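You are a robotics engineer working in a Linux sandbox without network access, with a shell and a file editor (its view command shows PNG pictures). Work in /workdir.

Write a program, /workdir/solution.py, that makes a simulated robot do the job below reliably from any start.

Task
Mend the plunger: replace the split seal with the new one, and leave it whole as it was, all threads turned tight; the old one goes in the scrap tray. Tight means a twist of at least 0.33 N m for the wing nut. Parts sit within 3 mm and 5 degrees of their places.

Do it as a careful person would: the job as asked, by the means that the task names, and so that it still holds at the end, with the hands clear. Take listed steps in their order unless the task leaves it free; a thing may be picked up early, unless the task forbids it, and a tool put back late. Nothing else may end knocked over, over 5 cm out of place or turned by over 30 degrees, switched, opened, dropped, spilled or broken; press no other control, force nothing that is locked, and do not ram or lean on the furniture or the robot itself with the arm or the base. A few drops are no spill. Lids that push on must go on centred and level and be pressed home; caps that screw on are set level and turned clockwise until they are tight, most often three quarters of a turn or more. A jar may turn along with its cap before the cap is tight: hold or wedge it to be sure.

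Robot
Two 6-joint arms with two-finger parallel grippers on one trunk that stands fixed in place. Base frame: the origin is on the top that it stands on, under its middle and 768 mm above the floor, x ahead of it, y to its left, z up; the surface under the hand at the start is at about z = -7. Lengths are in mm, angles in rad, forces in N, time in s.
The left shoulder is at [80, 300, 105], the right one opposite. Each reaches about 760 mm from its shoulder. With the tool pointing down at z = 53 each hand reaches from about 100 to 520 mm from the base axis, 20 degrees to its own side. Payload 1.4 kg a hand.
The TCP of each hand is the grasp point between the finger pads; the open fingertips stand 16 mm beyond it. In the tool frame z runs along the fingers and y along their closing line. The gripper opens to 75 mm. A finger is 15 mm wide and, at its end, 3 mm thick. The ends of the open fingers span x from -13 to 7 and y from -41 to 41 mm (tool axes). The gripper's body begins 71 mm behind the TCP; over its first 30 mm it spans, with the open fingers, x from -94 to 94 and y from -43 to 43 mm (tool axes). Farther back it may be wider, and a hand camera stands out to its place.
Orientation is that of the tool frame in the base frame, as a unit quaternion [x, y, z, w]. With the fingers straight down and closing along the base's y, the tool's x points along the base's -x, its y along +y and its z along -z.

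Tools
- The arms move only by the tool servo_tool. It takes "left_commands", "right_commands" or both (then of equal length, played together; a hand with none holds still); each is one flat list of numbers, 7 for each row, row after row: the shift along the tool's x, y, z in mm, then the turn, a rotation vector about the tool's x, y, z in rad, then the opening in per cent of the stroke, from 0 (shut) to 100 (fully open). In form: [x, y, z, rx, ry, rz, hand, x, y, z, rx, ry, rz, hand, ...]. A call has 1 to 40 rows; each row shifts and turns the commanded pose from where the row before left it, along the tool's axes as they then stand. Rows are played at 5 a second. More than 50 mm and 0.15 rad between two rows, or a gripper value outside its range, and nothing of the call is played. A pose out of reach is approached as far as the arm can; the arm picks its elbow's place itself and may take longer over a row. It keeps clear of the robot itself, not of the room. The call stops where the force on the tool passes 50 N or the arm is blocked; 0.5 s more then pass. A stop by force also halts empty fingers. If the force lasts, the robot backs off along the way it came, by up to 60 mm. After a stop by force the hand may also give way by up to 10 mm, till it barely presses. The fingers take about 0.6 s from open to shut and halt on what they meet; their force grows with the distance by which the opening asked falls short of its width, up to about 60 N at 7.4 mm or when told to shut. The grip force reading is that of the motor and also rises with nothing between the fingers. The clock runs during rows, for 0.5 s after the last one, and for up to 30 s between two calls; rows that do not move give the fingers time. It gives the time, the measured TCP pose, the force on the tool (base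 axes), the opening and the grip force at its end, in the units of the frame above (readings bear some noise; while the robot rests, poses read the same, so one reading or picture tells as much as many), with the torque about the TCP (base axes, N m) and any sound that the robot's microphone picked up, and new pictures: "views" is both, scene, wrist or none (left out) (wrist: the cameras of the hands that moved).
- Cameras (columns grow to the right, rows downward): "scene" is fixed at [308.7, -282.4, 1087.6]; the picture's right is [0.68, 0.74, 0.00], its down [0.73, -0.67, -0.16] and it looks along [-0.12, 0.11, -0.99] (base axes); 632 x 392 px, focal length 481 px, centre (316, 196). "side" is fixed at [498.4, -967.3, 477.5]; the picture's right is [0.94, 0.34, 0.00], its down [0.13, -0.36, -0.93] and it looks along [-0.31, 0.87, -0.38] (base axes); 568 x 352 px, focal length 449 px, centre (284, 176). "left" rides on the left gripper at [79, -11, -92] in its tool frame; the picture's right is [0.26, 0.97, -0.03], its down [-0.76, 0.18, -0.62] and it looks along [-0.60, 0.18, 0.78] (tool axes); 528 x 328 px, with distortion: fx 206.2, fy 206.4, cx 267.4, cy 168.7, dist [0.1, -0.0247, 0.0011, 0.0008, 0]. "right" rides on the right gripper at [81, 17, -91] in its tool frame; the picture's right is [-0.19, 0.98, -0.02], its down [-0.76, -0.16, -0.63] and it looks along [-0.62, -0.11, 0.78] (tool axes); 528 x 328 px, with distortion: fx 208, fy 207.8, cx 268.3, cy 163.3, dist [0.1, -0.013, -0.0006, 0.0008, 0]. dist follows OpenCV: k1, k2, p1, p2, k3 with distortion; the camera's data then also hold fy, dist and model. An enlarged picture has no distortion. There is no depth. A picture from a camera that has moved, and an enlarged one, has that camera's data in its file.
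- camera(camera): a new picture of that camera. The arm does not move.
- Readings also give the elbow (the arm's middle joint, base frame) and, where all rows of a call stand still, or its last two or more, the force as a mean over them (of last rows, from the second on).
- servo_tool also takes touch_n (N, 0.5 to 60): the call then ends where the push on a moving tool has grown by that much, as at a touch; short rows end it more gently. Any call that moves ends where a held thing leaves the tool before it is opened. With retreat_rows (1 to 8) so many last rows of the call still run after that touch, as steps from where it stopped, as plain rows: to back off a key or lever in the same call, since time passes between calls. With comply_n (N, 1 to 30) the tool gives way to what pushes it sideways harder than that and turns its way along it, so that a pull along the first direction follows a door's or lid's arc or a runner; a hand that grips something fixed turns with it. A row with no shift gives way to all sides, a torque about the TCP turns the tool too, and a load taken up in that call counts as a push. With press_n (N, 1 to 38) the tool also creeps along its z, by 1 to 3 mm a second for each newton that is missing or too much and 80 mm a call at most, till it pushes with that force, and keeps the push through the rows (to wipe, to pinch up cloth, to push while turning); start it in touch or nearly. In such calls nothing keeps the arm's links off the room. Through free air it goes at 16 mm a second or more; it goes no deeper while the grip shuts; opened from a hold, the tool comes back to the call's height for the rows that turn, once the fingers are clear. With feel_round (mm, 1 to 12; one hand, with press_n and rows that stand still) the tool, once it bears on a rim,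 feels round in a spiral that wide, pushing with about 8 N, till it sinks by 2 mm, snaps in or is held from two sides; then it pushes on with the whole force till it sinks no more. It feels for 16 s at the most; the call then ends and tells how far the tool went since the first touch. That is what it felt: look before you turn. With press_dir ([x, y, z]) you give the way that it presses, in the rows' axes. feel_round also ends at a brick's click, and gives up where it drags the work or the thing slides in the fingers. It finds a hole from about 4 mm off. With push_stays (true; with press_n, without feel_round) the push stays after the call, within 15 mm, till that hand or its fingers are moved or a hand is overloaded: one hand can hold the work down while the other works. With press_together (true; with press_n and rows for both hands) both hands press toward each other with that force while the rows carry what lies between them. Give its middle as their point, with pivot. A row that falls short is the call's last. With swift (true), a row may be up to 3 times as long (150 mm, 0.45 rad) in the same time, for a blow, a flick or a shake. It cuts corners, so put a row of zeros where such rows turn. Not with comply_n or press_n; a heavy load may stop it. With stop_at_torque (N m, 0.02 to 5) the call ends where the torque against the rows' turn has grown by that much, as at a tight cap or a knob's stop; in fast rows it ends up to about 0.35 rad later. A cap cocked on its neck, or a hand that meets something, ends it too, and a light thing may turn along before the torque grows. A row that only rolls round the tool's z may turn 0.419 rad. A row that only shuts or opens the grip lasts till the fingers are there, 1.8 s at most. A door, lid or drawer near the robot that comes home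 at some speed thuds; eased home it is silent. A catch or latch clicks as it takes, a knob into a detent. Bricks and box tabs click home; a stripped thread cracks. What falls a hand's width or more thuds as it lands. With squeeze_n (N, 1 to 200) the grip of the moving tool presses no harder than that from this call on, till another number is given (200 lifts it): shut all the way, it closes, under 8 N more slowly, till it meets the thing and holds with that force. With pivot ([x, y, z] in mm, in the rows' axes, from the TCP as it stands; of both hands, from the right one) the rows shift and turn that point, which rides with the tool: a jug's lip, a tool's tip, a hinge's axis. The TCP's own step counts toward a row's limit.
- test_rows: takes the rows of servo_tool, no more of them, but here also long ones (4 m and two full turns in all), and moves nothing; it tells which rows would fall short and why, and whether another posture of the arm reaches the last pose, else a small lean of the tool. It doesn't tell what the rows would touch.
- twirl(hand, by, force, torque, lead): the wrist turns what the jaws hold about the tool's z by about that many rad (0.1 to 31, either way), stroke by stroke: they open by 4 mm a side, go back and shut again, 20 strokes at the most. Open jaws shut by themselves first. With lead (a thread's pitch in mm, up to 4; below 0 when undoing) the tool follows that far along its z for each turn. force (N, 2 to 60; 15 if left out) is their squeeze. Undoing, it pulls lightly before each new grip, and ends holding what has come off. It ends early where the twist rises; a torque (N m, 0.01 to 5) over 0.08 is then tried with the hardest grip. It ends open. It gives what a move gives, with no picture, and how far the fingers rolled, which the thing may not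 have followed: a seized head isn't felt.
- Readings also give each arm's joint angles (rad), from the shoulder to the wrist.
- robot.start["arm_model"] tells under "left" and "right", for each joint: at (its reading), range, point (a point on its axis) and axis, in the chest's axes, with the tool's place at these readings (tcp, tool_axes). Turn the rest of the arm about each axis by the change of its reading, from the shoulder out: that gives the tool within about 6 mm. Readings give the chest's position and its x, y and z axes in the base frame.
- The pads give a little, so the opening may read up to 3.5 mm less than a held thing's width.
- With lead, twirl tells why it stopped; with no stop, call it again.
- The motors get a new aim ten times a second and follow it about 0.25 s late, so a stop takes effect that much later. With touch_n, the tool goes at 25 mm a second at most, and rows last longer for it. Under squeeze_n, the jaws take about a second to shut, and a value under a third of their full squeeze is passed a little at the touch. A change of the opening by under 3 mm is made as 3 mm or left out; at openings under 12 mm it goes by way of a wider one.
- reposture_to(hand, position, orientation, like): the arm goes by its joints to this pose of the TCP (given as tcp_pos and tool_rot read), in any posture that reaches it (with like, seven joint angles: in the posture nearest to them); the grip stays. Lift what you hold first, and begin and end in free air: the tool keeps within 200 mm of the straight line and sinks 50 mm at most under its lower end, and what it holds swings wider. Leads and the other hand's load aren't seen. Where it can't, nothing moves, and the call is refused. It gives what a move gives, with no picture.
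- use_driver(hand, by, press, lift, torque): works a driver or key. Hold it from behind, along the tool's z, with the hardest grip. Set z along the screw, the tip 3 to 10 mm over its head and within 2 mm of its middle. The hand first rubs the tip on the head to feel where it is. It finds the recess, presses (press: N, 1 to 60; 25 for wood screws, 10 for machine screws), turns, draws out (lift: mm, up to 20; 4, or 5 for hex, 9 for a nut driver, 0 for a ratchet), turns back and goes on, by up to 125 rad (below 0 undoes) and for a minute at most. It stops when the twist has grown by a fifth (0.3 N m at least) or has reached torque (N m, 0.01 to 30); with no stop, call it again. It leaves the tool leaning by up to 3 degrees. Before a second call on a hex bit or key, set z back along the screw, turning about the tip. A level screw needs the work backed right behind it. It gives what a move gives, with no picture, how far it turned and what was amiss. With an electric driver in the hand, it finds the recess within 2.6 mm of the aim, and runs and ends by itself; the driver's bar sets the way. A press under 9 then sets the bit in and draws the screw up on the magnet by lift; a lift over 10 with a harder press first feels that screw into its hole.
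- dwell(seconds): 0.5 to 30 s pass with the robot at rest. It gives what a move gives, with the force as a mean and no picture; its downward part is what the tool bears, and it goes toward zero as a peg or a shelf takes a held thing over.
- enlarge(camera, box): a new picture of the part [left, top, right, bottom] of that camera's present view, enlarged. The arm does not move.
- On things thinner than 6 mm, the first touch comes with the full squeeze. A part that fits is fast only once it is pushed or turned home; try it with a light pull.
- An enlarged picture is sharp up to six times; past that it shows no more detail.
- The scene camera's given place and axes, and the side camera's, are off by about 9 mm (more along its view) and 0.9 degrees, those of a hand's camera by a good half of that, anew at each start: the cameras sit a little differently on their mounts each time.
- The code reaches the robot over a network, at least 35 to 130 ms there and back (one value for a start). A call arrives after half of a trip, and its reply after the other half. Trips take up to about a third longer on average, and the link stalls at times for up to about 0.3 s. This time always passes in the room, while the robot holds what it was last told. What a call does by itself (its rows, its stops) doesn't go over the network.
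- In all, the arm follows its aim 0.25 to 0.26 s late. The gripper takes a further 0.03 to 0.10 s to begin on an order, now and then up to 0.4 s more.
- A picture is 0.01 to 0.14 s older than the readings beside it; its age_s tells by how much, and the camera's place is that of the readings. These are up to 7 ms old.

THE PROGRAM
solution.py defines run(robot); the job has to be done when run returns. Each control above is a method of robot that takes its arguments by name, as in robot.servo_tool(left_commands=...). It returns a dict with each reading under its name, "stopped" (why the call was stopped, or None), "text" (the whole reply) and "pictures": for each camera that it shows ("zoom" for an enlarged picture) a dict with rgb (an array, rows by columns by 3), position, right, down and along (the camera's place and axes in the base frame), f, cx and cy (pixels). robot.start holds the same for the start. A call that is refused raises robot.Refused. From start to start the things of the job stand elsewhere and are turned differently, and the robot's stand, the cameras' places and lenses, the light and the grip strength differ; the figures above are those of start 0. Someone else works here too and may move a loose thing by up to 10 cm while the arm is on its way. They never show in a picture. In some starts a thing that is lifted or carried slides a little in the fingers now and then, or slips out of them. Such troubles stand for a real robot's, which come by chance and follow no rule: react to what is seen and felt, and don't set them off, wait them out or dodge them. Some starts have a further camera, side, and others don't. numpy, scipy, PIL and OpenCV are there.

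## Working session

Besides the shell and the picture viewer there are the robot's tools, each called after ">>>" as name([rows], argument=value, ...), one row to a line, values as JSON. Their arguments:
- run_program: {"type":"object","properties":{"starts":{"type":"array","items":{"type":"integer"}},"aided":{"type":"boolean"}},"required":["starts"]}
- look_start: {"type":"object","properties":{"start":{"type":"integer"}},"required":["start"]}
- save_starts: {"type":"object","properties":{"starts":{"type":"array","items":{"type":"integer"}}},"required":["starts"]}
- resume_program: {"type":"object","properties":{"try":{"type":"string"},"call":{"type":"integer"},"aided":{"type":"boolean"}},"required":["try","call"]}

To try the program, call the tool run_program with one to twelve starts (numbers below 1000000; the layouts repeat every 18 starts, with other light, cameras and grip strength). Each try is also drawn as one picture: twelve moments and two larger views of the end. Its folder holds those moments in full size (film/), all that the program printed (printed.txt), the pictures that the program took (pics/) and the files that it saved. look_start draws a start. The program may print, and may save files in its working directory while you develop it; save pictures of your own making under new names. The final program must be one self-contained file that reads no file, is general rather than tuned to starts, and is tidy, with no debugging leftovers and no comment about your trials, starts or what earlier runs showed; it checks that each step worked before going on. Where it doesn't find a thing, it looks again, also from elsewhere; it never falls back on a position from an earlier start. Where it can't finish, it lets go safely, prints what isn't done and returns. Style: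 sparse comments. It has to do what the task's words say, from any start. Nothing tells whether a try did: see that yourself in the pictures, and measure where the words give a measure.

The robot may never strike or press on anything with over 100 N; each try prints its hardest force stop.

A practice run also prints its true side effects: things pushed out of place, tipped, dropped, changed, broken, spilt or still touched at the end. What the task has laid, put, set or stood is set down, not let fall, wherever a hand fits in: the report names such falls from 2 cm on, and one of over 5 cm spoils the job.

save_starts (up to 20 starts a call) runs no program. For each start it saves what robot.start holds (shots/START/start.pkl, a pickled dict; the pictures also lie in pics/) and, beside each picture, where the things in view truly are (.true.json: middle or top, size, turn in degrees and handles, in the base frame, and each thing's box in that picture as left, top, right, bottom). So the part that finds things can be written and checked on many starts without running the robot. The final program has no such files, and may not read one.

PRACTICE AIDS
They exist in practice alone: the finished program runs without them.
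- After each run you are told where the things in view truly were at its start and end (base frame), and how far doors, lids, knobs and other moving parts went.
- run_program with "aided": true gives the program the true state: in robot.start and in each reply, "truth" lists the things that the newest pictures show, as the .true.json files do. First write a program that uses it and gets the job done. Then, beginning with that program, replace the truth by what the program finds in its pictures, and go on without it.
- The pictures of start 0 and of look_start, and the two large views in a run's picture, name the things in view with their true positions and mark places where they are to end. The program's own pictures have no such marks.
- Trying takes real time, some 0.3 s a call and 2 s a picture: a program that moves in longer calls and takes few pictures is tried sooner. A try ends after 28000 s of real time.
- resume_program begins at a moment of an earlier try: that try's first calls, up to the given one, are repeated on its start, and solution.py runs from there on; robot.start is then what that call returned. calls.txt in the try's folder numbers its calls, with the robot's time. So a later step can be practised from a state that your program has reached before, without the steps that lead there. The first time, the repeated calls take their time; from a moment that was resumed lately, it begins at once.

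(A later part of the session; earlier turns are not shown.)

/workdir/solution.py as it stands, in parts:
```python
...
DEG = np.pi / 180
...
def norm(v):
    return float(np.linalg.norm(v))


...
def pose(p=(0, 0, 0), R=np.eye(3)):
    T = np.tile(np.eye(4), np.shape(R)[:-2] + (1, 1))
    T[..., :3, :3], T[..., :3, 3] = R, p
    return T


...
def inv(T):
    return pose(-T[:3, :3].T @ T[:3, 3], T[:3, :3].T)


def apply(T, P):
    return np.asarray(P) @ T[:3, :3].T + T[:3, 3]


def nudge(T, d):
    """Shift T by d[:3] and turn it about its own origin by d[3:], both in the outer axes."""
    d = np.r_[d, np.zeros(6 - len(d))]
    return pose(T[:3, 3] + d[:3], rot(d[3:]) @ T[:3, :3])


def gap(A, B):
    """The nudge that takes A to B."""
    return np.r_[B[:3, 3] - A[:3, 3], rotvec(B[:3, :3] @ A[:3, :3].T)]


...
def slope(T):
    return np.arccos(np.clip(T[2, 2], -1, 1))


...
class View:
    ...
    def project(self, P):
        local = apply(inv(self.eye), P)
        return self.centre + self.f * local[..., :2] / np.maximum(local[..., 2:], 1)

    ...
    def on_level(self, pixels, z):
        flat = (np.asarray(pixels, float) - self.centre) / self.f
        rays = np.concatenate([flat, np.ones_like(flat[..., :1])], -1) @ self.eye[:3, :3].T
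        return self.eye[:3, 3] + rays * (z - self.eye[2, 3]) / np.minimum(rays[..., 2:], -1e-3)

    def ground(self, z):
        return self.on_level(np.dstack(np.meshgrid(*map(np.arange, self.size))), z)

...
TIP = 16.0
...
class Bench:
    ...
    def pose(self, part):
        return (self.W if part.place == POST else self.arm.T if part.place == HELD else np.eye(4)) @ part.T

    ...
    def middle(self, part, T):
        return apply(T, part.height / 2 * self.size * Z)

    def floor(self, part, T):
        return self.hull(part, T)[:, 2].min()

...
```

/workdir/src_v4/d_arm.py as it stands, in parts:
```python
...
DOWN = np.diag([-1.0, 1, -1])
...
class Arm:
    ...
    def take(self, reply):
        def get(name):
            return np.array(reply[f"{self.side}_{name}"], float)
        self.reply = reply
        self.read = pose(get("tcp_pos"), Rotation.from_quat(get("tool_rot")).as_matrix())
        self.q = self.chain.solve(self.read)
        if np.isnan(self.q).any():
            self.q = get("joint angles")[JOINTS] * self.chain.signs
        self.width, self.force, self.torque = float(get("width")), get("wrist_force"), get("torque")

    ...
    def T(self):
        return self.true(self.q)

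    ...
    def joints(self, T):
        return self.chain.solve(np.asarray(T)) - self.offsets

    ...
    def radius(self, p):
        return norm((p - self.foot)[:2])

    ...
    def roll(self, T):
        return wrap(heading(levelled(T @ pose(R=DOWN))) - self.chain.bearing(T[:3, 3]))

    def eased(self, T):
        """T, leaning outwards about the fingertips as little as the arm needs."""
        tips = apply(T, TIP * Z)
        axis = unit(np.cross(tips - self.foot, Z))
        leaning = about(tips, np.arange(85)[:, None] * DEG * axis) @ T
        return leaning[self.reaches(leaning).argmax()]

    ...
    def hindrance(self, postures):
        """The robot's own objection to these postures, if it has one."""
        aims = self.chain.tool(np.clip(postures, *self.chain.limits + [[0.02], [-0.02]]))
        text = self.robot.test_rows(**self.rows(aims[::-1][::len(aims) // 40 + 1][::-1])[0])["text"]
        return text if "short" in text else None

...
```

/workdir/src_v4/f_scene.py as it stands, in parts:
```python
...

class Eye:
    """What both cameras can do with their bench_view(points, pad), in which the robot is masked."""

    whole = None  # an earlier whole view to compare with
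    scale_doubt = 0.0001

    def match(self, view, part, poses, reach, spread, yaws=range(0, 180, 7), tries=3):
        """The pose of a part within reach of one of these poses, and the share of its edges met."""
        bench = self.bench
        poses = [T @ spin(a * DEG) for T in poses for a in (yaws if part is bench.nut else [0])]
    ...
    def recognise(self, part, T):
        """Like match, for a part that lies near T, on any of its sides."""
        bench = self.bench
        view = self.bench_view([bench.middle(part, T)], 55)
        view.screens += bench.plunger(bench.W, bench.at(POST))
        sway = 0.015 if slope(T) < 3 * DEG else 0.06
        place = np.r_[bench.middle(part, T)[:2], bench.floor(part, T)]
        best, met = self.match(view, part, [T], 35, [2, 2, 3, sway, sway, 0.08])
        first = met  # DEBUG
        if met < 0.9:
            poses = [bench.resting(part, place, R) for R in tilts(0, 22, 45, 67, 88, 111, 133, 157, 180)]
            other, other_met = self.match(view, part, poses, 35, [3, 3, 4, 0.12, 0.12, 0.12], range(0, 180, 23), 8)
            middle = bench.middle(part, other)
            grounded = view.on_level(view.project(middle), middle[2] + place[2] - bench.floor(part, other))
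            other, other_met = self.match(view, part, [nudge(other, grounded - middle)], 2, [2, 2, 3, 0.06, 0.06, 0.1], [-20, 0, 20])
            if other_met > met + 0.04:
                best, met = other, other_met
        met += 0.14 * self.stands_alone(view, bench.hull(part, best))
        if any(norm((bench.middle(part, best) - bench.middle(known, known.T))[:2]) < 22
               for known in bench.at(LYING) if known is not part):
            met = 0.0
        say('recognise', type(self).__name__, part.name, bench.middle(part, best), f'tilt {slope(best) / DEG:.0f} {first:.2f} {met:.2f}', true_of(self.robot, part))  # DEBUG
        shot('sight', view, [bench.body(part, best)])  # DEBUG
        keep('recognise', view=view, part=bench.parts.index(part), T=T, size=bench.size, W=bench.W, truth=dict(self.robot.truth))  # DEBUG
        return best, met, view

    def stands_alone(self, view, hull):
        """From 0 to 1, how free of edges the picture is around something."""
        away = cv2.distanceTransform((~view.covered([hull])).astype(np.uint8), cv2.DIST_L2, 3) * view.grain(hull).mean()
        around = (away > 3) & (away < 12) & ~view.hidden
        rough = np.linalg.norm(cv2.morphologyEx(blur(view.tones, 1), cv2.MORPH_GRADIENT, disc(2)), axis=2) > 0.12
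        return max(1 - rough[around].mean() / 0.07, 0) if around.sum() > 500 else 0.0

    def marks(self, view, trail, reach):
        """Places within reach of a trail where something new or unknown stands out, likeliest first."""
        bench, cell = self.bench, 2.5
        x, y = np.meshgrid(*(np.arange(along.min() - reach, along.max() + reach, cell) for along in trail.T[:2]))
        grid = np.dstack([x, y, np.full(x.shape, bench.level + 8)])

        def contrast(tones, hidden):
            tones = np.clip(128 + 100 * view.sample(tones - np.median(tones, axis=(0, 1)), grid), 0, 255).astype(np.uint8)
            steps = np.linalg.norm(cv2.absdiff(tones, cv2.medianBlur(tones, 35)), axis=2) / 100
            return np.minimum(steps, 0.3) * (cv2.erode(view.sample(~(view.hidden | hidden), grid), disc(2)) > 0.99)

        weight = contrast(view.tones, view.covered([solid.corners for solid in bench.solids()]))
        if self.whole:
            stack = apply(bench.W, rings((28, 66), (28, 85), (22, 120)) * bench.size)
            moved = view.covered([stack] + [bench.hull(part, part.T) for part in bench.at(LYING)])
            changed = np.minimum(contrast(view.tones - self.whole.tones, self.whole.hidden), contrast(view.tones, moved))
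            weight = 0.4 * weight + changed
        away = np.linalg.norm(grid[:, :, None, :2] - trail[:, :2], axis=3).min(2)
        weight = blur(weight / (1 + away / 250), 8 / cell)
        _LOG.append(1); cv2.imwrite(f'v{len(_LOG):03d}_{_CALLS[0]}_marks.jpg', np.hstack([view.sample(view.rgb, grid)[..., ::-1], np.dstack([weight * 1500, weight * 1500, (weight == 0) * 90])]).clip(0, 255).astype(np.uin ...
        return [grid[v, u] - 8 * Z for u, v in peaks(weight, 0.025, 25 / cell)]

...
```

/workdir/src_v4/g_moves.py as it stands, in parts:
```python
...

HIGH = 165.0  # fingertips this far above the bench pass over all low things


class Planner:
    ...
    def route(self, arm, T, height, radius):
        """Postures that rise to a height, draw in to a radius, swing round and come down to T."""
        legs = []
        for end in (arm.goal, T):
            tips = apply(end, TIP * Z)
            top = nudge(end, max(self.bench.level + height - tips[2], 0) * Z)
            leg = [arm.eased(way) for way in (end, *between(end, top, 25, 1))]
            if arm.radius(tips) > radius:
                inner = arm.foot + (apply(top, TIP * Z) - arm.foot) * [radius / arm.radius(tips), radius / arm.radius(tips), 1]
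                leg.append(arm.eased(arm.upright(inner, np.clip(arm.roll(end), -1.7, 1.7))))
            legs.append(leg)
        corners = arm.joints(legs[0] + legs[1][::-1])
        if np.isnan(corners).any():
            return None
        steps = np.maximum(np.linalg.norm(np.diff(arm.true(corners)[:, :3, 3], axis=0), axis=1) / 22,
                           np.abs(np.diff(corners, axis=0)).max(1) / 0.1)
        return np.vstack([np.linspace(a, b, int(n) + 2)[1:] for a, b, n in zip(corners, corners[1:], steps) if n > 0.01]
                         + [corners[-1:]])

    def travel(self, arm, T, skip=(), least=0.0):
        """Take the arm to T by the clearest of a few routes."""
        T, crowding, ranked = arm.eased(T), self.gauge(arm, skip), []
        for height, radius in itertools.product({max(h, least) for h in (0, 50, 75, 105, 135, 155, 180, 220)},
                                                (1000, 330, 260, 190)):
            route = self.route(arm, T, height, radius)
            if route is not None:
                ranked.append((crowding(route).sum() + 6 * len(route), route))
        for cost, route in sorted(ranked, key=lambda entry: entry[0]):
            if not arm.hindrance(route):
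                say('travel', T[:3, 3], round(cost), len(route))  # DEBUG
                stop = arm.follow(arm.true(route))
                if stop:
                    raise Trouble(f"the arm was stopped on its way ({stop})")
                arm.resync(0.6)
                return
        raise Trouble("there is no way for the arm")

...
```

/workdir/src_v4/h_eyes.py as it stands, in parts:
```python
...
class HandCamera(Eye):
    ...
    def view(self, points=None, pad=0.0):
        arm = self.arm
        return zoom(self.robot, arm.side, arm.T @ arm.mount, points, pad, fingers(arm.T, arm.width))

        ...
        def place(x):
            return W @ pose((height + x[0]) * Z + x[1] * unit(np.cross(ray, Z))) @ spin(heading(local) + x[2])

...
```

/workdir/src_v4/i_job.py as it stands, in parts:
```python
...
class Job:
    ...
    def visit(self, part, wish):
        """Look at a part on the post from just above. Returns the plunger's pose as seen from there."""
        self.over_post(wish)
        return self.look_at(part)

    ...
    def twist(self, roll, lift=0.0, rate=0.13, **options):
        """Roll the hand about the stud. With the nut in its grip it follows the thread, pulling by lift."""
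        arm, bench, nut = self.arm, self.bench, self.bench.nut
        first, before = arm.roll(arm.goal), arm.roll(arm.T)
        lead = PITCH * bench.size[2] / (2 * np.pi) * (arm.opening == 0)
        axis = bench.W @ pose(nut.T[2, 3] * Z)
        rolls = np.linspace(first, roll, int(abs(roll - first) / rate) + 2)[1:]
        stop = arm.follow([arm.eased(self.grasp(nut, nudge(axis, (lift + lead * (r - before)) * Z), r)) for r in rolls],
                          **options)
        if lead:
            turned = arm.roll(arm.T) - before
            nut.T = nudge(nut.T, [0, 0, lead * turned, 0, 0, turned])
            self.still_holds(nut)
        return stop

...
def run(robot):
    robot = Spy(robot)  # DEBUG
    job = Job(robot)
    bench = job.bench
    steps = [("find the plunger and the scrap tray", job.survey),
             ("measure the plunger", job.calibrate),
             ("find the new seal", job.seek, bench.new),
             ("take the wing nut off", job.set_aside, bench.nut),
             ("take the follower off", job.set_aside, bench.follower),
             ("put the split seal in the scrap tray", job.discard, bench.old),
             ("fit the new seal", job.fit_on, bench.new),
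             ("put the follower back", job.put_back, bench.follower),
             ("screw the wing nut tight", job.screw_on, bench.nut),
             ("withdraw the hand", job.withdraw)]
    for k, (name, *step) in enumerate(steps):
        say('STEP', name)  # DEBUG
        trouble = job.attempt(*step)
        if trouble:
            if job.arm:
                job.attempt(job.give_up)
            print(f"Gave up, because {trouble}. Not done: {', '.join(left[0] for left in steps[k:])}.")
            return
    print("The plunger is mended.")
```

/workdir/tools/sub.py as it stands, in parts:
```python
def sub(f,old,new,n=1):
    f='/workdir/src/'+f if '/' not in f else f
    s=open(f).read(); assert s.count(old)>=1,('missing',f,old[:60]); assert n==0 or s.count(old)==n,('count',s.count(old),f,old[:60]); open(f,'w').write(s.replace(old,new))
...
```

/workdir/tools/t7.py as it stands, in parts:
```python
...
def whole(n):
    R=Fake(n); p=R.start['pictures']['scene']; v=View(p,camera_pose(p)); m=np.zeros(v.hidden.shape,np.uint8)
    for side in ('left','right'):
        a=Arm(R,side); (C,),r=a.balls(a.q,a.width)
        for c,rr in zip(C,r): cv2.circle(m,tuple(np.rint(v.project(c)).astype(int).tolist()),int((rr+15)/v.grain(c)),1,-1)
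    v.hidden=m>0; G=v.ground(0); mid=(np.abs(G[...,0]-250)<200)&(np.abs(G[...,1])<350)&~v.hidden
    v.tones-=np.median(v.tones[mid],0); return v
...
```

```bash
cd /workdir && cat tools/sub.py && awk 'length>125{print FNR": "$0}' solution.py
```

```text
def sub(f,old,new,n=1):
    f='/workdir/src/'+f if '/' not in f else f
    s=open(f).read(); assert s.count(old)>=1,('missing',f,old[:60]); assert n==0 or s.count(old)==n,('count',s.count(old),f,old[:60]); open(f,'w').write(s.replace(old,new))
def swap(f,a,b,new):
    """replace from marker a up to (not incl.) marker b"""
    f='/workdir/src/'+f if '/' not in f else f
    s=open(f).read(); i=s.index(a); j=s.index(b,i+1) if b else len(s); open(f,'w').write(s[:i]+new+s[j:])
919:             other, other_met = self.match(view, part, [nudge(other, grounded - middle)], 2, [2, 2, 3, 0.06, 0.06, 0.1], [-20, 0, 20])
1015:         blobs = [self.whole.on_level(c[:, 0], self.bench.level) for c in contours if cv2.contourArea(c) ** 0.5 * self.grain > 25]
1058:                 if met > 0.62 and not view.hidden[tuple(view.project(rough[:3, 3]).astype(int).clip(0, view.size - 1)[::-1])]:
1125:             return sum(weight * np.maximum(margin - gaps, 0) ** 2 for margin, weight in ((45, 0.06), (18, 1), (4, 30))).sum(0)
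1140:             if cost < worst and route is not None and not arm.hindrance([*route[::len(route) // 30 + 1], *arm.joints([*poses[::-1], beyond])]):
1152:                 inner = arm.foot + (apply(top, TIP * Z) - arm.foot) * [radius / arm.radius(tips), radius / arm.radius(tips), 1]
1343:             found = max(found, self.match(view, part, poses, 12, np.multiply(spread, 2), range(-28, 29, 14)), key=lambda e: e[1])
1424:             unseen = scene.whole.ground(bench.level)[::4, ::4][(scene.whole.hidden if attempt < 4 else scene.latest)[::4, ::4]]
1616:                     options.append((tool, (15 * slope(pose(R=DOWN) @ inv(tool) @ T) + abs(arm.roll(tool) - self.wish)) / DEG))
1722:         options = [(T, cost + 150 * (1 - abs(T[:3, 1] @ long_side)) + 5 * len(skip) * norm(gap(arm.T, arm.eased(T))[3:]) / DEG)
```

```bash
cd /workdir && python3 - <<'E'
import sys; sys.path.insert(0,'tools')
from sub import *
sub('d_arm.py','self.width, self.force, self.torque = float(get("width")), get("wrist_force"), get("torque")','self.width, self.torque = float(get("width")), get("torque")\n        self.force = get("wrist_force")  # DEBUG')
sub('f_scene.py','''            grounded = view.on_level(view.project(middle), middle[2] + place[2] - bench.floor(part, other))
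            other, other_met = self.match(view, part, [nudge(other, grounded - middle)], 2, [2, 2, 3, 0.06, 0.06, 0.1], [-20, 0, 20])
''','''            other = nudge(other, view.on_level(view.project(middle), middle[2] + place[2] - bench.floor(part, other)) - middle)
            other, other_met = self.match(view, part, [other], 2, [2, 2, 3, 0.06, 0.06, 0.1], [-20, 0, 20])
'''.replace('''            other = nudge(other, view.on_level(view.project(middle), middle[2] + place[2] - bench.floor(part, other)) - middle)
''','''            grounded = view.on_level(view.project(middle), middle[2] + place[2] - bench.floor(part, other))
            other = nudge(other, grounded - middle)
'''))
sub('f_scene.py','''        blobs = [self.whole.on_level(c[:, 0], self.bench.level) for c in contours if cv2.contourArea(c) ** 0.5 * self.grain > 25]
''','''        blobs = [self.whole.on_level(contour[:, 0], self.bench.level) for contour in contours
                 if cv2.contourArea(contour) ** 0.5 * self.grain > 25]
''')
sub('f_scene.py','''                if met > 0.62 and not view.hidden[tuple(view.project(rough[:3, 3]).astype(int).clip(0, view.size - 1)[::-1])]:
''','''                u, v = view.project(rough[:3, 3]).astype(int).clip(0, view.size - 1)
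                if met > 0.62 and not view.hidden[v, u]:
''')
sub('g_moves.py','''            return sum(weight * np.maximum(margin - gaps, 0) ** 2 for margin, weight in ((45, 0.06), (18, 1), (4, 30))).sum(0)
''','''            return sum(weight * np.maximum(margin - gaps, 0) ** 2 for margin, weight in MARGINS).sum(0)
''')
sub('g_moves.py','''pass over all low things
''','''pass over all low things
MARGINS = [(45, 0.06), (18, 1), (4, 30)]  # clearances, and what it weighs to fall short of each
''')
sub('g_moves.py','''            if cost < worst and route is not None and not arm.hindrance([*route[::len(route) // 30 + 1], *arm.joints([*poses[::-1], beyond])]):
''','''            if cost < worst and route is not None and not arm.hindrance(
                    [*route[::len(route) // 30 + 1], *arm.joints([*poses[::-1], beyond])]):
''')
sub('g_moves.py','''            if arm.radius(tips) > radius:
                inner = arm.foot + (apply(top, TIP * Z) - arm.foot) * [radius / arm.radius(tips), radius / arm.radius(tips), 1]
''','''            share = radius / arm.radius(tips)
            if share < 1:
                inner = arm.foot + (apply(top, TIP * Z) - arm.foot) * [share, share, 1]
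''')
sub('g_moves.py','''        for cost, route in sorted(ranked, key=lambda entry: entry[0]):
            if not arm.hindrance(route):
                say('travel', T[:3, 3], round(cost), len(route))  # DEBUG''','''        for _, route in sorted(ranked, key=lambda entry: entry[0]):
            if not arm.hindrance(route):
                say('travel', T[:3, 3], round(_), len(route))  # DEBUG''')
sub('h_eyes.py','''            found = max(found, self.match(view, part, poses, 12, np.multiply(spread, 2), range(-28, 29, 14)), key=lambda e: e[1])
''','''            swung = self.match(view, part, poses, 12, np.multiply(spread, 2), range(-28, 29, 14))
            found = max(found, swung, key=lambda entry: entry[1])
''')
sub('i_job.py','''            unseen = scene.whole.ground(bench.level)[::4, ::4][(scene.whole.hidden if attempt < 4 else scene.latest)[::4, ::4]]
''','''            hidden = scene.whole.hidden if attempt < 4 else scene.latest
            unseen = scene.whole.ground(bench.level)[::4, ::4][hidden[::4, ::4]]
''')
sub('i_job.py','''                    options.append((tool, (15 * slope(pose(R=DOWN) @ inv(tool) @ T) + abs(arm.roll(tool) - self.wish)) / DEG))
''','''                    tilt = slope(pose(R=DOWN) @ inv(tool) @ T)
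                    options.append((tool, (15 * tilt + abs(arm.roll(tool) - self.wish)) / DEG))
''')
sub('i_job.py','''        options = [(T, cost + 150 * (1 - abs(T[:3, 1] @ long_side)) + 5 * len(skip) * norm(gap(arm.T, arm.eased(T))[3:]) / DEG)
''','''        options = [(T, cost + 150 * (1 - abs(T[:3, 1] @ long_side))
                    + 5 * len(skip) * norm(gap(arm.T, arm.eased(T))[3:]) / DEG)
''')
sub('i_job.py','''        arm, bench, nut = self.arm, self.bench, self.bench.nut
        self.visit(nut, self.wish)
        first''','''        bench, nut = self.bench, self.bench.nut
        self.visit(nut, self.wish)
        first''')
sub('i_job.py','''    for k, (name, *step) in enumerate(steps):
        say('STEP', name)  # DEBUG''','''    for k, (_, *step) in enumerate(steps):
        say('STEP', _)  # DEBUG''')
# stands_alone as a plain function
s=open('src/f_scene.py').read()
i=s.index('    def stands_alone(self, view, hull):'); j=s.index('    def marks(self')
body=s[i:j]; s=s[:i]+s[j:]
import textwrap
body=textwrap.dedent(body).replace('(self, view, hull)','(view, hull)')
s=s.replace('class Eye:',body+'\nclass Eye:').replace('self.stands_alone','stands_alone')
open('src/f_scene.py','w').write(s)
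E
sh tools/final.sh; awk 'length>125{print FNR": "$0}' solution.py; grep -n -B3 -A12 'def stands_alone' solution.py; diff -r src src_v4 | grep -c '^[<>]'
```

```text
 2033 12159 99741 solution.py
882-            for turn in rings((a, 0), count=max(int(17 * np.sin(a) ** 0.7), 1))]
883-
884-
885:def stands_alone(view, hull):
886-    """From 0 to 1, how free of edges the picture is around something."""
887-    away = cv2.distanceTransform((~view.covered([hull])).astype(np.uint8), cv2.DIST_L2, 3) * view.grain(hull).mean()
888-    around = (away > 3) & (away < 12) & ~view.hidden
889-    rough = np.linalg.norm(cv2.morphologyEx(blur(view.tones, 1), cv2.MORPH_GRADIENT, disc(2)), axis=2) > 0.12
890-    return max(1 - rough[around].mean() / 0.07, 0) if around.sum() > 500 else 0.0
891-
892-
893-class Eye:
894-    """What both cameras can do with their bench_view(points, pad), in which the robot is masked."""
895-
896-    whole = None  # an earlier whole view to compare with
897-    scale_doubt = 0.0001
62
```

>>> run_program(starts=[2000,2001,2002,2003,2004,2005,2006,2007,2008,2009,2010,2011])

```text
start 2000: the program ran to its end; ended at 901 s after 467 calls; force stops 0; side effects: none; picture: runs/038_start2000/film.png
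truly, at the start (base frame, mm): new seal middle [223.0, -180.0, 4.0], turned -10.0 degrees; brass follower middle [212.0, -70.0, 77.0], turned -93.0 degrees; wing nut middle [212.0, -70.0, 99.0], turned -93.0 degrees; split seal middle [212.0, -70.0, 70.0], turned -93.0 degrees; pump scrap top [321.0, -75.0, 0.0], turned -95.0 degrees; pump barrel middle [509.0, -465.0, 140.0], turned -136.0 degrees; leaflet middle [512.0, -70.0, 133.0], turned -94.0 degrees; scrap tray middle [321.0, -75.0, 8.0], turned -95.0 degrees; soap box middle [655.0, 285.0, 24.0], turned -49.0 degrees; mosquito coil box middle [669.0, 434.0, 15.0], turned -56.0 degrees
truly, at the end (base frame, mm): new seal middle [211.0, -70.0, 70.0], turned 109.0 degrees; brass follower middle [212.0, -69.0, 77.0], turned -89.0 degrees; wing nut middle [212.0, -70.0, 99.0], turned 49.0 degrees; split seal middle [324.0, -75.0, 8.0], turned -111.0 degrees; pump scrap top [321.0, -75.0, 0.0], turned -95.0 degrees; scrap tray middle [321.0, -75.0, 8.0], turned -95.0 degrees; soap box middle [655.0, 285.0, 24.0], turned -49.0 degrees; leaflet middle [512.0, -70.0, 133.0], turned -94.0 degrees; mosquito coil box middle [669.0, 434.0, 15.0], turned -56.0 degrees; pump barrel middle [509.0, -465.0, 140.0], turned -136.0 degrees
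The plunger is mended.

start 2001: the program ran to its end; ended at 748 s after 384 calls; force stops 0; side effects: none; picture: runs/038_start2001/film.png
truly, at the start (base frame, mm): new seal middle [255.0, -337.0, 4.0], turned -86.0 degrees; brass follower middle [333.0, -260.0, 96.0], turned -43.0 degrees; wing nut middle [333.0, -260.0, 123.0], turned -43.0 degrees; split seal middle [333.0, -260.0, 86.0], turned -43.0 degrees; pump scrap top [179.0, -171.0, -1.0], turned -23.0 degrees; soap box middle [405.0, 308.0, 26.0], turned -91.0 degrees; leaflet middle [536.0, -181.0, 130.0], turned -35.0 degrees; mosquito coil box middle [201.0, 444.0, 68.0], turned -56.0 degrees; scrap tray middle [179.0, -171.0, 8.0], turned -23.0 degrees
truly, at the end (base frame, mm): new seal middle [333.0, -260.0, 86.0], turned 2.0 degrees; brass follower middle [333.0, -261.0, 96.0], turned -33.0 degrees; wing nut middle [333.0, -260.0, 123.0], turned 91.0 degrees; split seal middle [180.0, -170.0, 8.0], turned 42.0 degrees; pump scrap top [179.0, -171.0, -1.0], turned -23.0 degrees; soap box middle [405.0, 308.0, 26.0], turned -91.0 degrees; mosquito coil box middle [201.0, 444.0, 68.0], turned -56.0 degrees; scrap tray middle [179.0, -171.0, 8.0], turned -23.0 degrees; leaflet middle [536.0, -181.0, 130.0], turned -35.0 degrees
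The plunger is mended.

start 2002: the program ran to its end; ended at 831 s after 438 calls; force stops 0; side effects: none; picture: runs/038_start2002/film.png
truly, at the start (base frame, mm): new seal middle [307.0, -172.0, 2.0], turned -49.0 degrees; brass follower middle [207.0, -196.0, 77.0], turned -88.0 degrees; wing nut middle [207.0, -196.0, 99.0], turned -88.0 degrees; split seal middle [207.0, -196.0, 69.0], turned -88.0 degrees; pump scrap top [242.0, -22.0, -3.0], turned -61.0 degrees; leaflet middle [476.0, -217.0, 119.0], turned -90.0 degrees; mosquito coil box middle [565.0, 345.0, 46.0], turned -131.0 degrees; soap box middle [597.0, 208.0, 19.0], turned -129.0 degrees; scrap tray middle [242.0, -22.0, 5.0], turned -61.0 degrees; pump barrel middle [569.0, -591.0, 113.0], turned -98.0 degrees
truly, at the end (base frame, mm): new seal middle [207.0, -196.0, 69.0], turned -78.0 degrees; brass follower middle [207.0, -197.0, 77.0], turned -95.0 degrees; wing nut middle [207.0, -196.0, 99.0], turned -59.0 degrees; split seal middle [237.0, -22.0, 5.0], turned -67.0 degrees; pump scrap top [236.0, -19.0, -3.0], turned -60.0 degrees; mosquito coil box middle [565.0, 345.0, 46.0], turned -131.0 degrees; soap box middle [597.0, 208.0, 19.0], turned -129.0 degrees; leaflet middle [476.0, -217.0, 119.0], turned -90.0 degrees; scrap tray middle [236.0, -19.0, 5.0], turned -60.0 degrees; pump barrel middle [569.0, -591.0, 113.0], turned -98.0 degrees
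The plunger is mended.

start 2003: the program ran to its end; ended at 729 s after 386 calls; force stops 0; side effects: none; picture: runs/038_start2003/film.png
truly, at the start (base frame, mm): new seal middle [408.0, -297.0, 1.0], turned 65.0 degrees; brass follower middle [337.0, -205.0, 83.0], turned -46.0 degrees; wing nut middle [337.0, -205.0, 107.0], turned 31.0 degrees; split seal middle [337.0, -205.0, 74.0], turned -46.0 degrees; pump scrap top [185.0, -127.0, -3.0], turned -13.0 degrees; soap box middle [415.0, 374.0, 26.0], turned 3.0 degrees; mosquito coil box middle [303.0, 506.0, 59.0], turned -83.0 degrees; leaflet middle [550.0, -96.0, 132.0], turned -34.0 degrees; scrap tray middle [185.0, -127.0, 7.0], turned -13.0 degrees
truly, at the end (base frame, mm): new seal middle [337.0, -206.0, 74.0], turned 85.0 degrees; brass follower middle [337.0, -205.0, 83.0], turned -44.0 degrees; wing nut middle [337.0, -205.0, 107.0], turned 16.0 degrees; split seal middle [183.0, -129.0, 6.0], turned -12.0 degrees; pump scrap top [185.0, -127.0, -3.0], turned -13.0 degrees; soap box middle [415.0, 374.0, 26.0], turned 3.0 degrees; mosquito coil box middle [303.0, 506.0, 59.0], turned -83.0 degrees; scrap tray middle [185.0, -127.0, 7.0], turned -13.0 degrees; leaflet middle [550.0, -96.0, 132.0], turned -34.0 degrees
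The plunger is mended.

start 2004: the program ran to its end; ended at 971 s after 591 calls; force stops 0; side effects: none; picture: runs/038_start2004/film.png
truly, at the start (base frame, mm): new seal middle [341.0, -170.0, 2.0], turned 161.0 degrees; brass follower middle [239.0, -45.0, 76.0], turned -90.0 degrees; wing nut middle [239.0, -45.0, 100.0], turned -68.0 degrees; split seal middle [239.0, -45.0, 69.0], turned -90.0 degrees; pump scrap top [320.0, 218.0, -2.0], turned -112.0 degrees; scrap tray middle [320.0, 218.0, 6.0], turned -112.0 degrees; leaflet middle [584.0, -58.0, 117.0], turned -111.0 degrees; pump barrel middle [625.0, -525.0, 121.0], turned -97.0 degrees; soap box middle [729.0, 265.0, 11.0], turned -148.0 degrees; mosquito coil box middle [719.0, 430.0, 58.0], turned -1.0 degrees
truly, at the end (base frame, mm): new seal middle [239.0, -46.0, 69.0], turned 161.0 degrees; brass follower middle [239.0, -46.0, 76.0], turned -168.0 degrees; wing nut middle [239.0, -45.0, 98.0], turned 171.0 degrees; split seal middle [318.0, 222.0, 6.0], turned 25.0 degrees; pump scrap top [322.0, 221.0, -2.0], turned -112.0 degrees; scrap tray middle [322.0, 221.0, 6.0], turned -112.0 degrees; leaflet middle [584.0, -58.0, 117.0], turned -111.0 degrees
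The plunger is mended.

start 2005: the program ran to its end; ended at 604 s after 333 calls; force stops 0; side effects: none; picture: runs/038_start2005/film.png
truly, at the start (base frame, mm): new seal middle [200.0, -369.0, 0.0], turned 62.0 degrees; brass follower middle [201.0, -237.0, 68.0], turned -95.0 degrees; wing nut middle [201.0, -237.0, 90.0], turned 130.0 degrees; split seal middle [201.0, -237.0, 61.0], turned -95.0 degrees; pump scrap top [143.0, -47.0, -4.0], turned -74.0 degrees; leaflet middle [515.0, -340.0, 108.0], turned -110.0 degrees; mosquito coil box middle [706.0, 285.0, 48.0], turned -96.0 degrees; soap box middle [636.0, 110.0, 18.0], turned -67.0 degrees; scrap tray middle [143.0, -47.0, 4.0], turned -74.0 degrees; pump barrel middle [570.0, -699.0, 120.0], turned -93.0 degrees
truly, at the end (base frame, mm): new seal middle [201.0, -237.0, 61.0], turned 107.0 degrees; brass follower middle [201.0, -237.0, 68.0], turned -62.0 degrees; wing nut middle [201.0, -237.0, 88.0], turned 35.0 degrees; split seal middle [146.0, -45.0, 4.0], turned -48.0 degrees; pump scrap top [143.0, -47.0, -4.0], turned -74.0 degrees; mosquito coil box middle [706.0, 285.0, 48.0], turned -96.0 degrees; soap box middle [636.0, 110.0, 18.0], turned -67.0 degrees; leaflet middle [515.0, -340.0, 108.0], turned -110.0 degrees; scrap tray middle [143.0, -47.0, 4.0], turned -74.0 degrees
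The plunger is mended.

start 2006: the program ran to its end; ended at 670 s after 366 calls; force stops 0; side effects: none; picture: runs/038_start2006/film.png
truly, at the start (base frame, mm): new seal middle [353.0, 37.0, -1.0], turned 58.0 degrees; brass follower middle [194.0, 238.0, 71.0], turned -87.0 degrees; wing nut middle [194.0, 238.0, 93.0], turned -89.0 degrees; split seal middle [194.0, 238.0, 63.0], turned -87.0 degrees; pump scrap top [92.0, 470.0, -5.0], turned -127.0 degrees; leaflet middle [412.0, 318.0, 107.0], turned -98.0 degrees; pump barrel middle [485.0, -124.0, 110.0], turned -124.0 degrees; scrap tray middle [92.0, 470.0, 2.0], turned -127.0 degrees; soap box middle [615.0, 553.0, 17.0], turned -131.0 degrees
truly, at the end (base frame, mm): new seal middle [194.0, 238.0, 63.0], turned 131.0 degrees; brass follower middle [195.0, 239.0, 71.0], turned -25.0 degrees; wing nut middle [194.0, 238.0, 92.0], turned -57.0 degrees; split seal middle [92.0, 470.0, 3.0], turned 142.0 degrees; pump scrap top [91.0, 470.0, -5.0], turned -125.0 degrees; scrap tray middle [91.0, 470.0, 2.0], turned -125.0 degrees; pump barrel middle [485.0, -124.0, 110.0], turned -124.0 degrees; leaflet middle [412.0, 318.0, 107.0], turned -98.0 degrees
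The plunger is mended.

start 2007: the program ran to its end; ended at 702 s after 390 calls; force stops 0; side effects: none; picture: runs/038_start2007/film.png
truly, at the start (base frame, mm): new seal middle [113.0, -106.0, 8.0], turned 170.0 degrees; brass follower middle [256.0, -82.0, 82.0], turned -89.0 degrees; wing nut middle [256.0, -82.0, 104.0], turned 1.0 degrees; split seal middle [256.0, -82.0, 74.0], turned -89.0 degrees; pump scrap top [312.0, 199.0, 3.0], turned -89.0 degrees; scrap tray middle [312.0, 199.0, 12.0], turned -89.0 degrees; leaflet middle [519.0, 37.0, 138.0], turned -95.0 degrees; soap box middle [692.0, 252.0, 28.0], turned -138.0 degrees; mosquito coil box middle [719.0, 347.0, 65.0], turned -47.0 degrees
truly, at the end (base frame, mm): new seal middle [256.0, -82.0, 74.0], turned 137.0 degrees; brass follower middle [256.0, -82.0, 82.0], turned -93.0 degrees; wing nut middle [256.0, -82.0, 104.0], turned -5.0 degrees; split seal middle [310.0, 199.0, 12.0], turned -178.0 degrees; pump scrap top [309.0, 198.0, 3.0], turned -89.0 degrees; scrap tray middle [309.0, 198.0, 12.0], turned -89.0 degrees; leaflet middle [519.0, 37.0, 138.0], turned -95.0 degrees
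The plunger is mended.

start 2008: the program ran to its end; ended at 758 s after 398 calls; force stops 0; side effects: none; picture: runs/038_start2008/film.png
truly, at the start (base frame, mm): new seal middle [366.0, -232.0, 4.0], turned 133.0 degrees; brass follower middle [294.0, -154.0, 78.0], turned -46.0 degrees; wing nut middle [294.0, -154.0, 102.0], turned 113.0 degrees; split seal middle [294.0, -154.0, 70.0], turned -46.0 degrees; pump scrap top [226.0, 89.0, 0.0], turned -3.0 degrees; soap box middle [407.0, 404.0, 48.0], turned -111.0 degrees; scrap tray middle [226.0, 89.0, 9.0], turned -3.0 degrees; leaflet middle [555.0, -41.0, 129.0], turned -48.0 degrees
truly, at the end (base frame, mm): new seal middle [294.0, -154.0, 70.0], turned 171.0 degrees; brass follower middle [294.0, -154.0, 78.0], turned -49.0 degrees; wing nut middle [294.0, -154.0, 100.0], turned 106.0 degrees; split seal middle [228.0, 90.0, 8.0], turned -11.0 degrees; pump scrap top [226.0, 89.0, 0.0], turned -3.0 degrees; soap box middle [407.0, 404.0, 48.0], turned -111.0 degrees; scrap tray middle [226.0, 89.0, 9.0], turned -3.0 degrees; leaflet middle [555.0, -41.0, 129.0], turned -48.0 degrees
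The plunger is mended.

start 2009: the program ran to its end; ended at 673 s after 395 calls; force stops 0; side effects: none; picture: runs/038_start2009/film.png
truly, at the start (base frame, mm): new seal middle [300.0, -3.0, 5.0], turned 62.0 degrees; brass follower middle [363.0, 106.0, 73.0], turned -180.0 degrees; wing nut middle [363.0, 106.0, 94.0], turned 88.0 degrees; split seal middle [363.0, 106.0, 66.0], turned -180.0 degrees; pump scrap top [597.0, 210.0, 2.0], turned 162.0 degrees; scrap tray middle [597.0, 210.0, 10.0], turned 162.0 degrees; leaflet middle [385.0, -224.0, 112.0], turned 147.0 degrees
truly, at the end (base frame, mm): new seal middle [362.0, 106.0, 66.0], turned 75.0 degrees; brass follower middle [363.0, 106.0, 73.0], turned -171.0 degrees; wing nut middle [363.0, 106.0, 93.0], turned -110.0 degrees; split seal middle [598.0, 214.0, 9.0], turned 98.0 degrees; pump scrap top [597.0, 210.0, 2.0], turned 163.0 degrees; leaflet middle [385.0, -224.0, 112.0], turned 147.0 degrees; scrap tray middle [597.0, 210.0, 10.0], turned 163.0 degrees
The plunger is mended.

start 2010: the program ran to its end; ended at 760 s after 402 calls; force stops 0; side effects: none; picture: runs/038_start2010/film.png
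truly, at the start (base frame, mm): new seal middle [153.0, -182.0, 7.0], turned -8.0 degrees; brass follower middle [103.0, -88.0, 79.0], turned 96.0 degrees; wing nut middle [103.0, -88.0, 101.0], turned 96.0 degrees; split seal middle [103.0, -88.0, 72.0], turned 96.0 degrees; pump scrap top [186.0, -391.0, 2.0], turned 118.0 degrees; scrap tray middle [186.0, -391.0, 10.0], turned 118.0 degrees
truly, at the end (base frame, mm): new seal middle [103.0, -89.0, 72.0], turned 86.0 degrees; brass follower middle [103.0, -88.0, 80.0], turned 100.0 degrees; wing nut middle [103.0, -88.0, 101.0], turned -88.0 degrees; split seal middle [183.0, -391.0, 10.0], turned 43.0 degrees; pump scrap top [186.0, -391.0, 2.0], turned 118.0 degrees; scrap tray middle [186.0, -391.0, 10.0], turned 118.0 degrees
The plunger is mended.

start 2011: the program ran to its end; ended at 704 s after 384 calls; force stops 0; side effects: none; picture: runs/038_start2011/film.png
truly, at the start (base frame, mm): new seal middle [212.0, 9.0, 7.0], turned -5.0 degrees; brass follower middle [235.0, 165.0, 78.0], turned -131.0 degrees; wing nut middle [235.0, 165.0, 101.0], turned 7.0 degrees; split seal middle [235.0, 165.0, 71.0], turned -131.0 degrees; pump scrap top [329.0, 282.0, 3.0], turned -106.0 degrees; scrap tray middle [329.0, 282.0, 11.0], turned -106.0 degrees; leaflet middle [419.0, 50.0, 120.0], turned -129.0 degrees; pump barrel middle [206.0, -398.0, 125.0], turned 134.0 degrees; soap box middle [778.0, 162.0, 42.0], turned -18.0 degrees
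truly, at the end (base frame, mm): new seal middle [235.0, 166.0, 71.0], turned 147.0 degrees; brass follower middle [236.0, 166.0, 78.0], turned -85.0 degrees; wing nut middle [235.0, 165.0, 99.0], turned -113.0 degrees; split seal middle [332.0, 284.0, 11.0], turned -97.0 degrees; pump scrap top [329.0, 282.0, 3.0], turned -106.0 degrees; scrap tray middle [329.0, 282.0, 11.0], turned -106.0 degrees; pump barrel middle [206.0, -398.0, 125.0], turned 134.0 degrees; leaflet middle [419.0, 50.0, 120.0], turned -129.0 degrees
The plunger is mended.
```

View /workdir/runs/038_start2004/film.png

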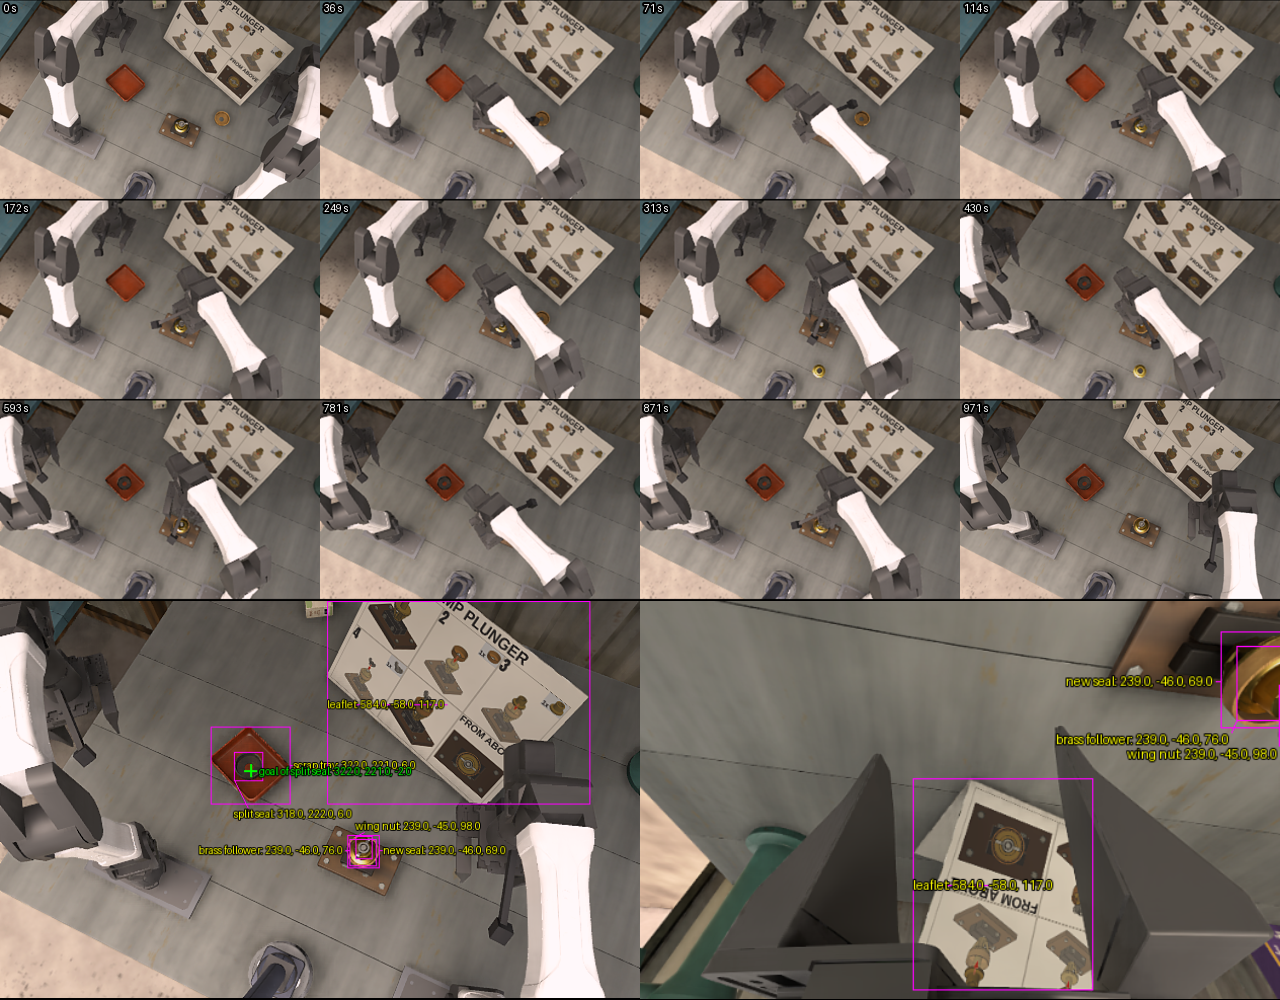

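```bash
cd /workdir; rm -rf src_v5; cp -r src src_v5; cp solution.py final_v5.py.txt; ls runs/038_start2004; head -c 900 runs/038_start2004/calls.txt; echo; grep -ihE "thud|left the tool|crack|heard" runs/038_start*/calls.txt | head; cat runs/038_start2004/printed.txt
```

```text
calls.txt
film
film.png
pics
printed.txt
solution.py
1 0.1 s enlarge
2 0.6 s enlarge
3 2.0 s enlarge
4 3.2 s enlarge
5 3.4 s test_rows
6 3.7 s test_rows
7 8.8 s servo_tool
8 8.9 s enlarge
9 9.1 s enlarge
10 9.7 s test_rows
11 9.9 s test_rows
12 13.3 s servo_tool
13 13.4 s enlarge
14 13.4 s enlarge
15 14.0 s test_rows
16 14.2 s test_rows
17 19.8 s servo_tool
18 19.9 s enlarge
19 19.9 s enlarge
20 20.5 s test_rows
21 20.7 s test_rows
22 23.9 s servo_tool
23 24.0 s enlarge
24 24.1 s enlarge
25 25.3 s servo_tool
26 25.5 s test_rows
27 25.7 s test_rows
28 26.7 s servo_tool
29 26.7 s enlarge
30 30.4 s servo_tool
31 30.5 s enlarge
32 32.6 s servo_tool
33 33.4 s servo_tool
34 34.2 s servo_tool
35 35.5 s servo_tool
36 37.1 s servo_tool
37 38.5 s servo_tool
38 44.1 s servo_tool
39 44.3 s enlarge
40 46.4 s servo_tool
41 47.1 s servo_tool
42 48.5 s servo_tool
43 54.1 s servo_tool
44 55.3 s servo_tool
45 60.9 s servo_tool
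46 61.0 s enlarge
47 63.2 s se
The plunger is mended.
```

```bash
cd /workdir && ls runs/038_start2004/pics | grep -c png; ls runs/038_start2004/pics | sed -n '1,6p'; cat tools/montage.py | head -30; grep -n enlarge runs/038_start2004/calls.txt | awk '{printf "%d:%s ", NR, $2}' | fold -w 220
```

```text
97
000_left.json
000_left.png
000_right.json
000_right.png
000_scene.json
000_scene.png
import sys
from PIL import Image, ImageDraw
def montage(paths, out, cols=2, scale=1.0, labels=None):
    ims=[Image.open(p).convert('RGB') if isinstance(p,str) else (p if isinstance(p,Image.Image) else Image.fromarray(p)) for p in paths]
    ims=[i.resize((int(i.width*scale),int(i.height*scale)),Image.LANCZOS) for i in ims]
    w=max(i.width for i in ims);h=max(i.height for i in ims)
    rows=(len(ims)+cols-1)//cols
    M=Image.new('RGB',(w*cols,h*rows))
    d=ImageDraw.Draw(M)
    for k,i in enumerate(ims):
        M.paste(i,((k%cols)*w,(k//cols)*h))
        lab=labels[k] if labels else ('/'.join(paths[k].replace('/pics','').split('/')[-2:]) if isinstance(paths[k],str) else str(k))
        d.text(((k%cols)*w+3,(k//cols)*h+2),lab,fill=(0,255,255))
    M.save(out)
if __name__=='__main__':
    montage(sys.argv[4:],sys.argv[1],int(sys.argv[2]),float(sys.argv[3]))
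1:0.1 2:0.6 3:2.0 4:3.2 5:8.9 6:9.1 7:13.4 8:13.4 9:19.9 10:19.9 11:24.0 12:24.1 13:26.7 14:30.5 15:44.3 16:61.0 17:77.9 18:95.5 19:113.9 20:133.6 21:153.1 22:171.9 23:184.7 24:199.4 25:207.7 26:239.6 27:242.6 28:269.1 2
9:272.1 30:296.9 31:297.1 32:312.8 33:318.8 34:319.0 35:328.9 36:336.1 37:345.5 38:345.6 39:358.5 40:359.8 41:363.9 42:373.3 43:375.5 44:386.2 45:397.7 46:397.9 47:404.1 48:413.4 49:418.0 50:421.5 51:436.3 52:440.9 53:45
8.0 54:458.1 55:468.3 56:475.6 57:484.9 58:490.1 59:506.1 60:506.7 61:510.9 62:522.7 63:532.0 64:541.5 65:554.0 66:563.2 67:572.2 68:585.4 69:596.2 70:596.3 71:605.8 72:619.7 73:638.4 74:645.8 75:656.9 76:669.4 77:679.7 
78:690.6 79:706.7 80:717.0 81:733.0 82:741.8 83:748.0 84:778.9 85:795.9 86:812.1 87:828.2 88:845.2 89:861.4 90:877.5 91:893.5 92:921.3 93:965.9 
```

```bash
cd /workdir && ls runs/038_start2004/pics/*zoom*.png | sed -n '63,86p' | xargs python3 tools/montage.py view/m.png 6 0.48
```

```text
(no output)
```

View /workdir/view/m.png

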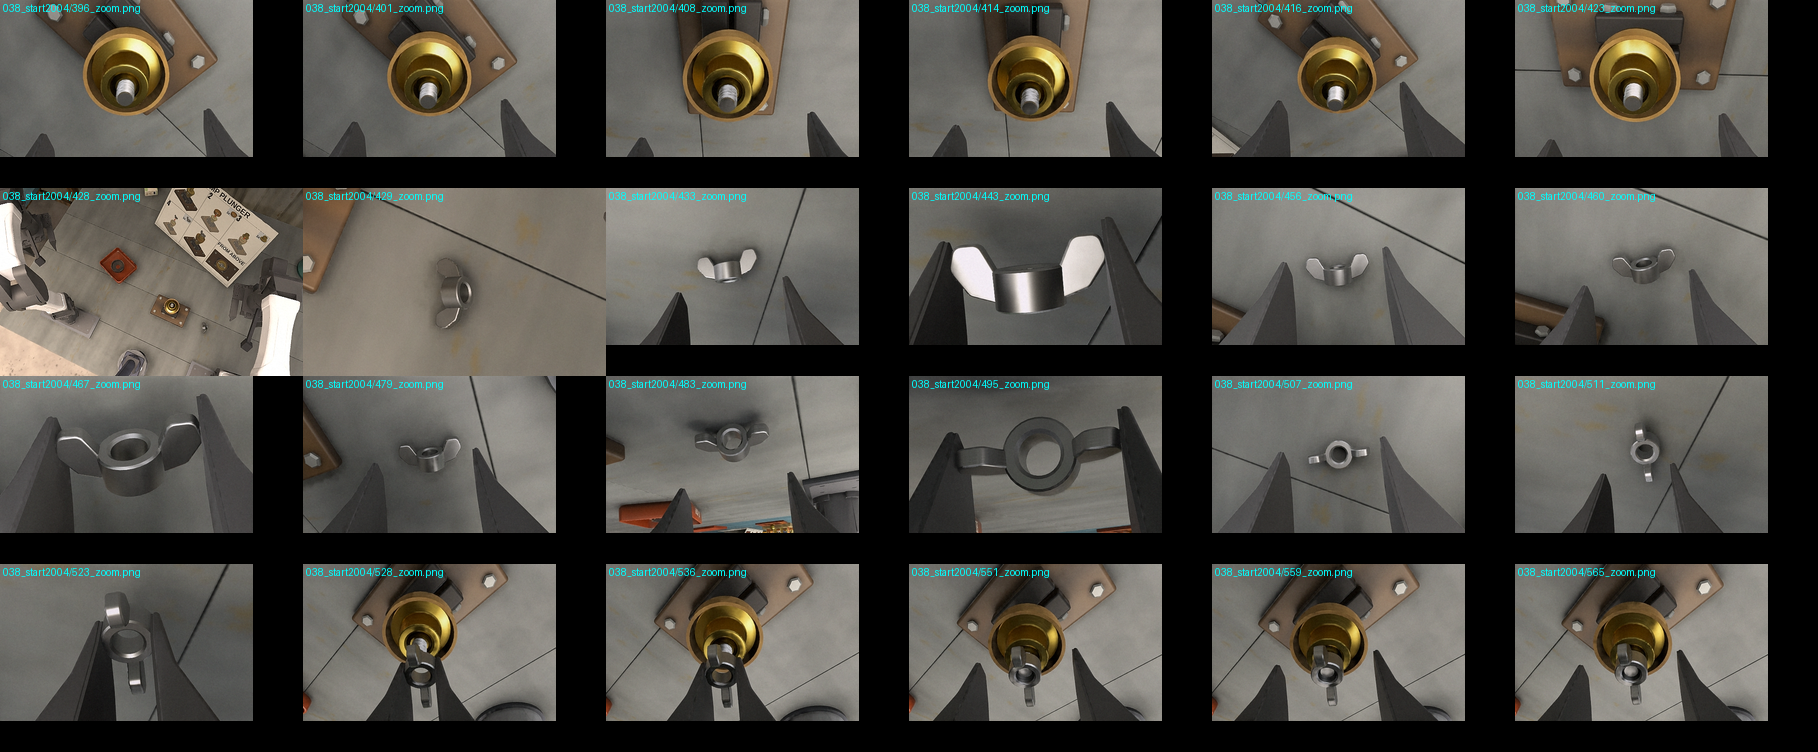

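```bash
cd /workdir && ls runs/038_start2004/pics/*zoom*.png | sed -n '52,63p' | xargs python3 tools/montage.py view/m.png 4 0.6; sed -n '375,397p' runs/038_start2004/calls.txt | tr '\n' ';'
```

```text
375 582.0 s servo_tool;376 582.7 s servo_tool;377 582.9 s test_rows;378 583.1 s test_rows;379 585.3 s servo_tool;380 585.4 s enlarge;381 592.6 s test_rows;382 592.7 s test_rows;383 596.1 s servo_tool;384 596.2 s enlarge;385 596.3 s enlarge;386 601.2 s test_rows;387 601.5 s test_rows;388 605.7 s servo_tool;389 605.8 s enlarge;390 611.4 s test_rows;391 612.4 s servo_tool;392 613.6 s servo_tool;393 614.3 s servo_tool;394 615.1 s servo_tool;395 615.9 s servo_tool;396 616.7 s servo_tool;397 618.1 s servo_tool;
```

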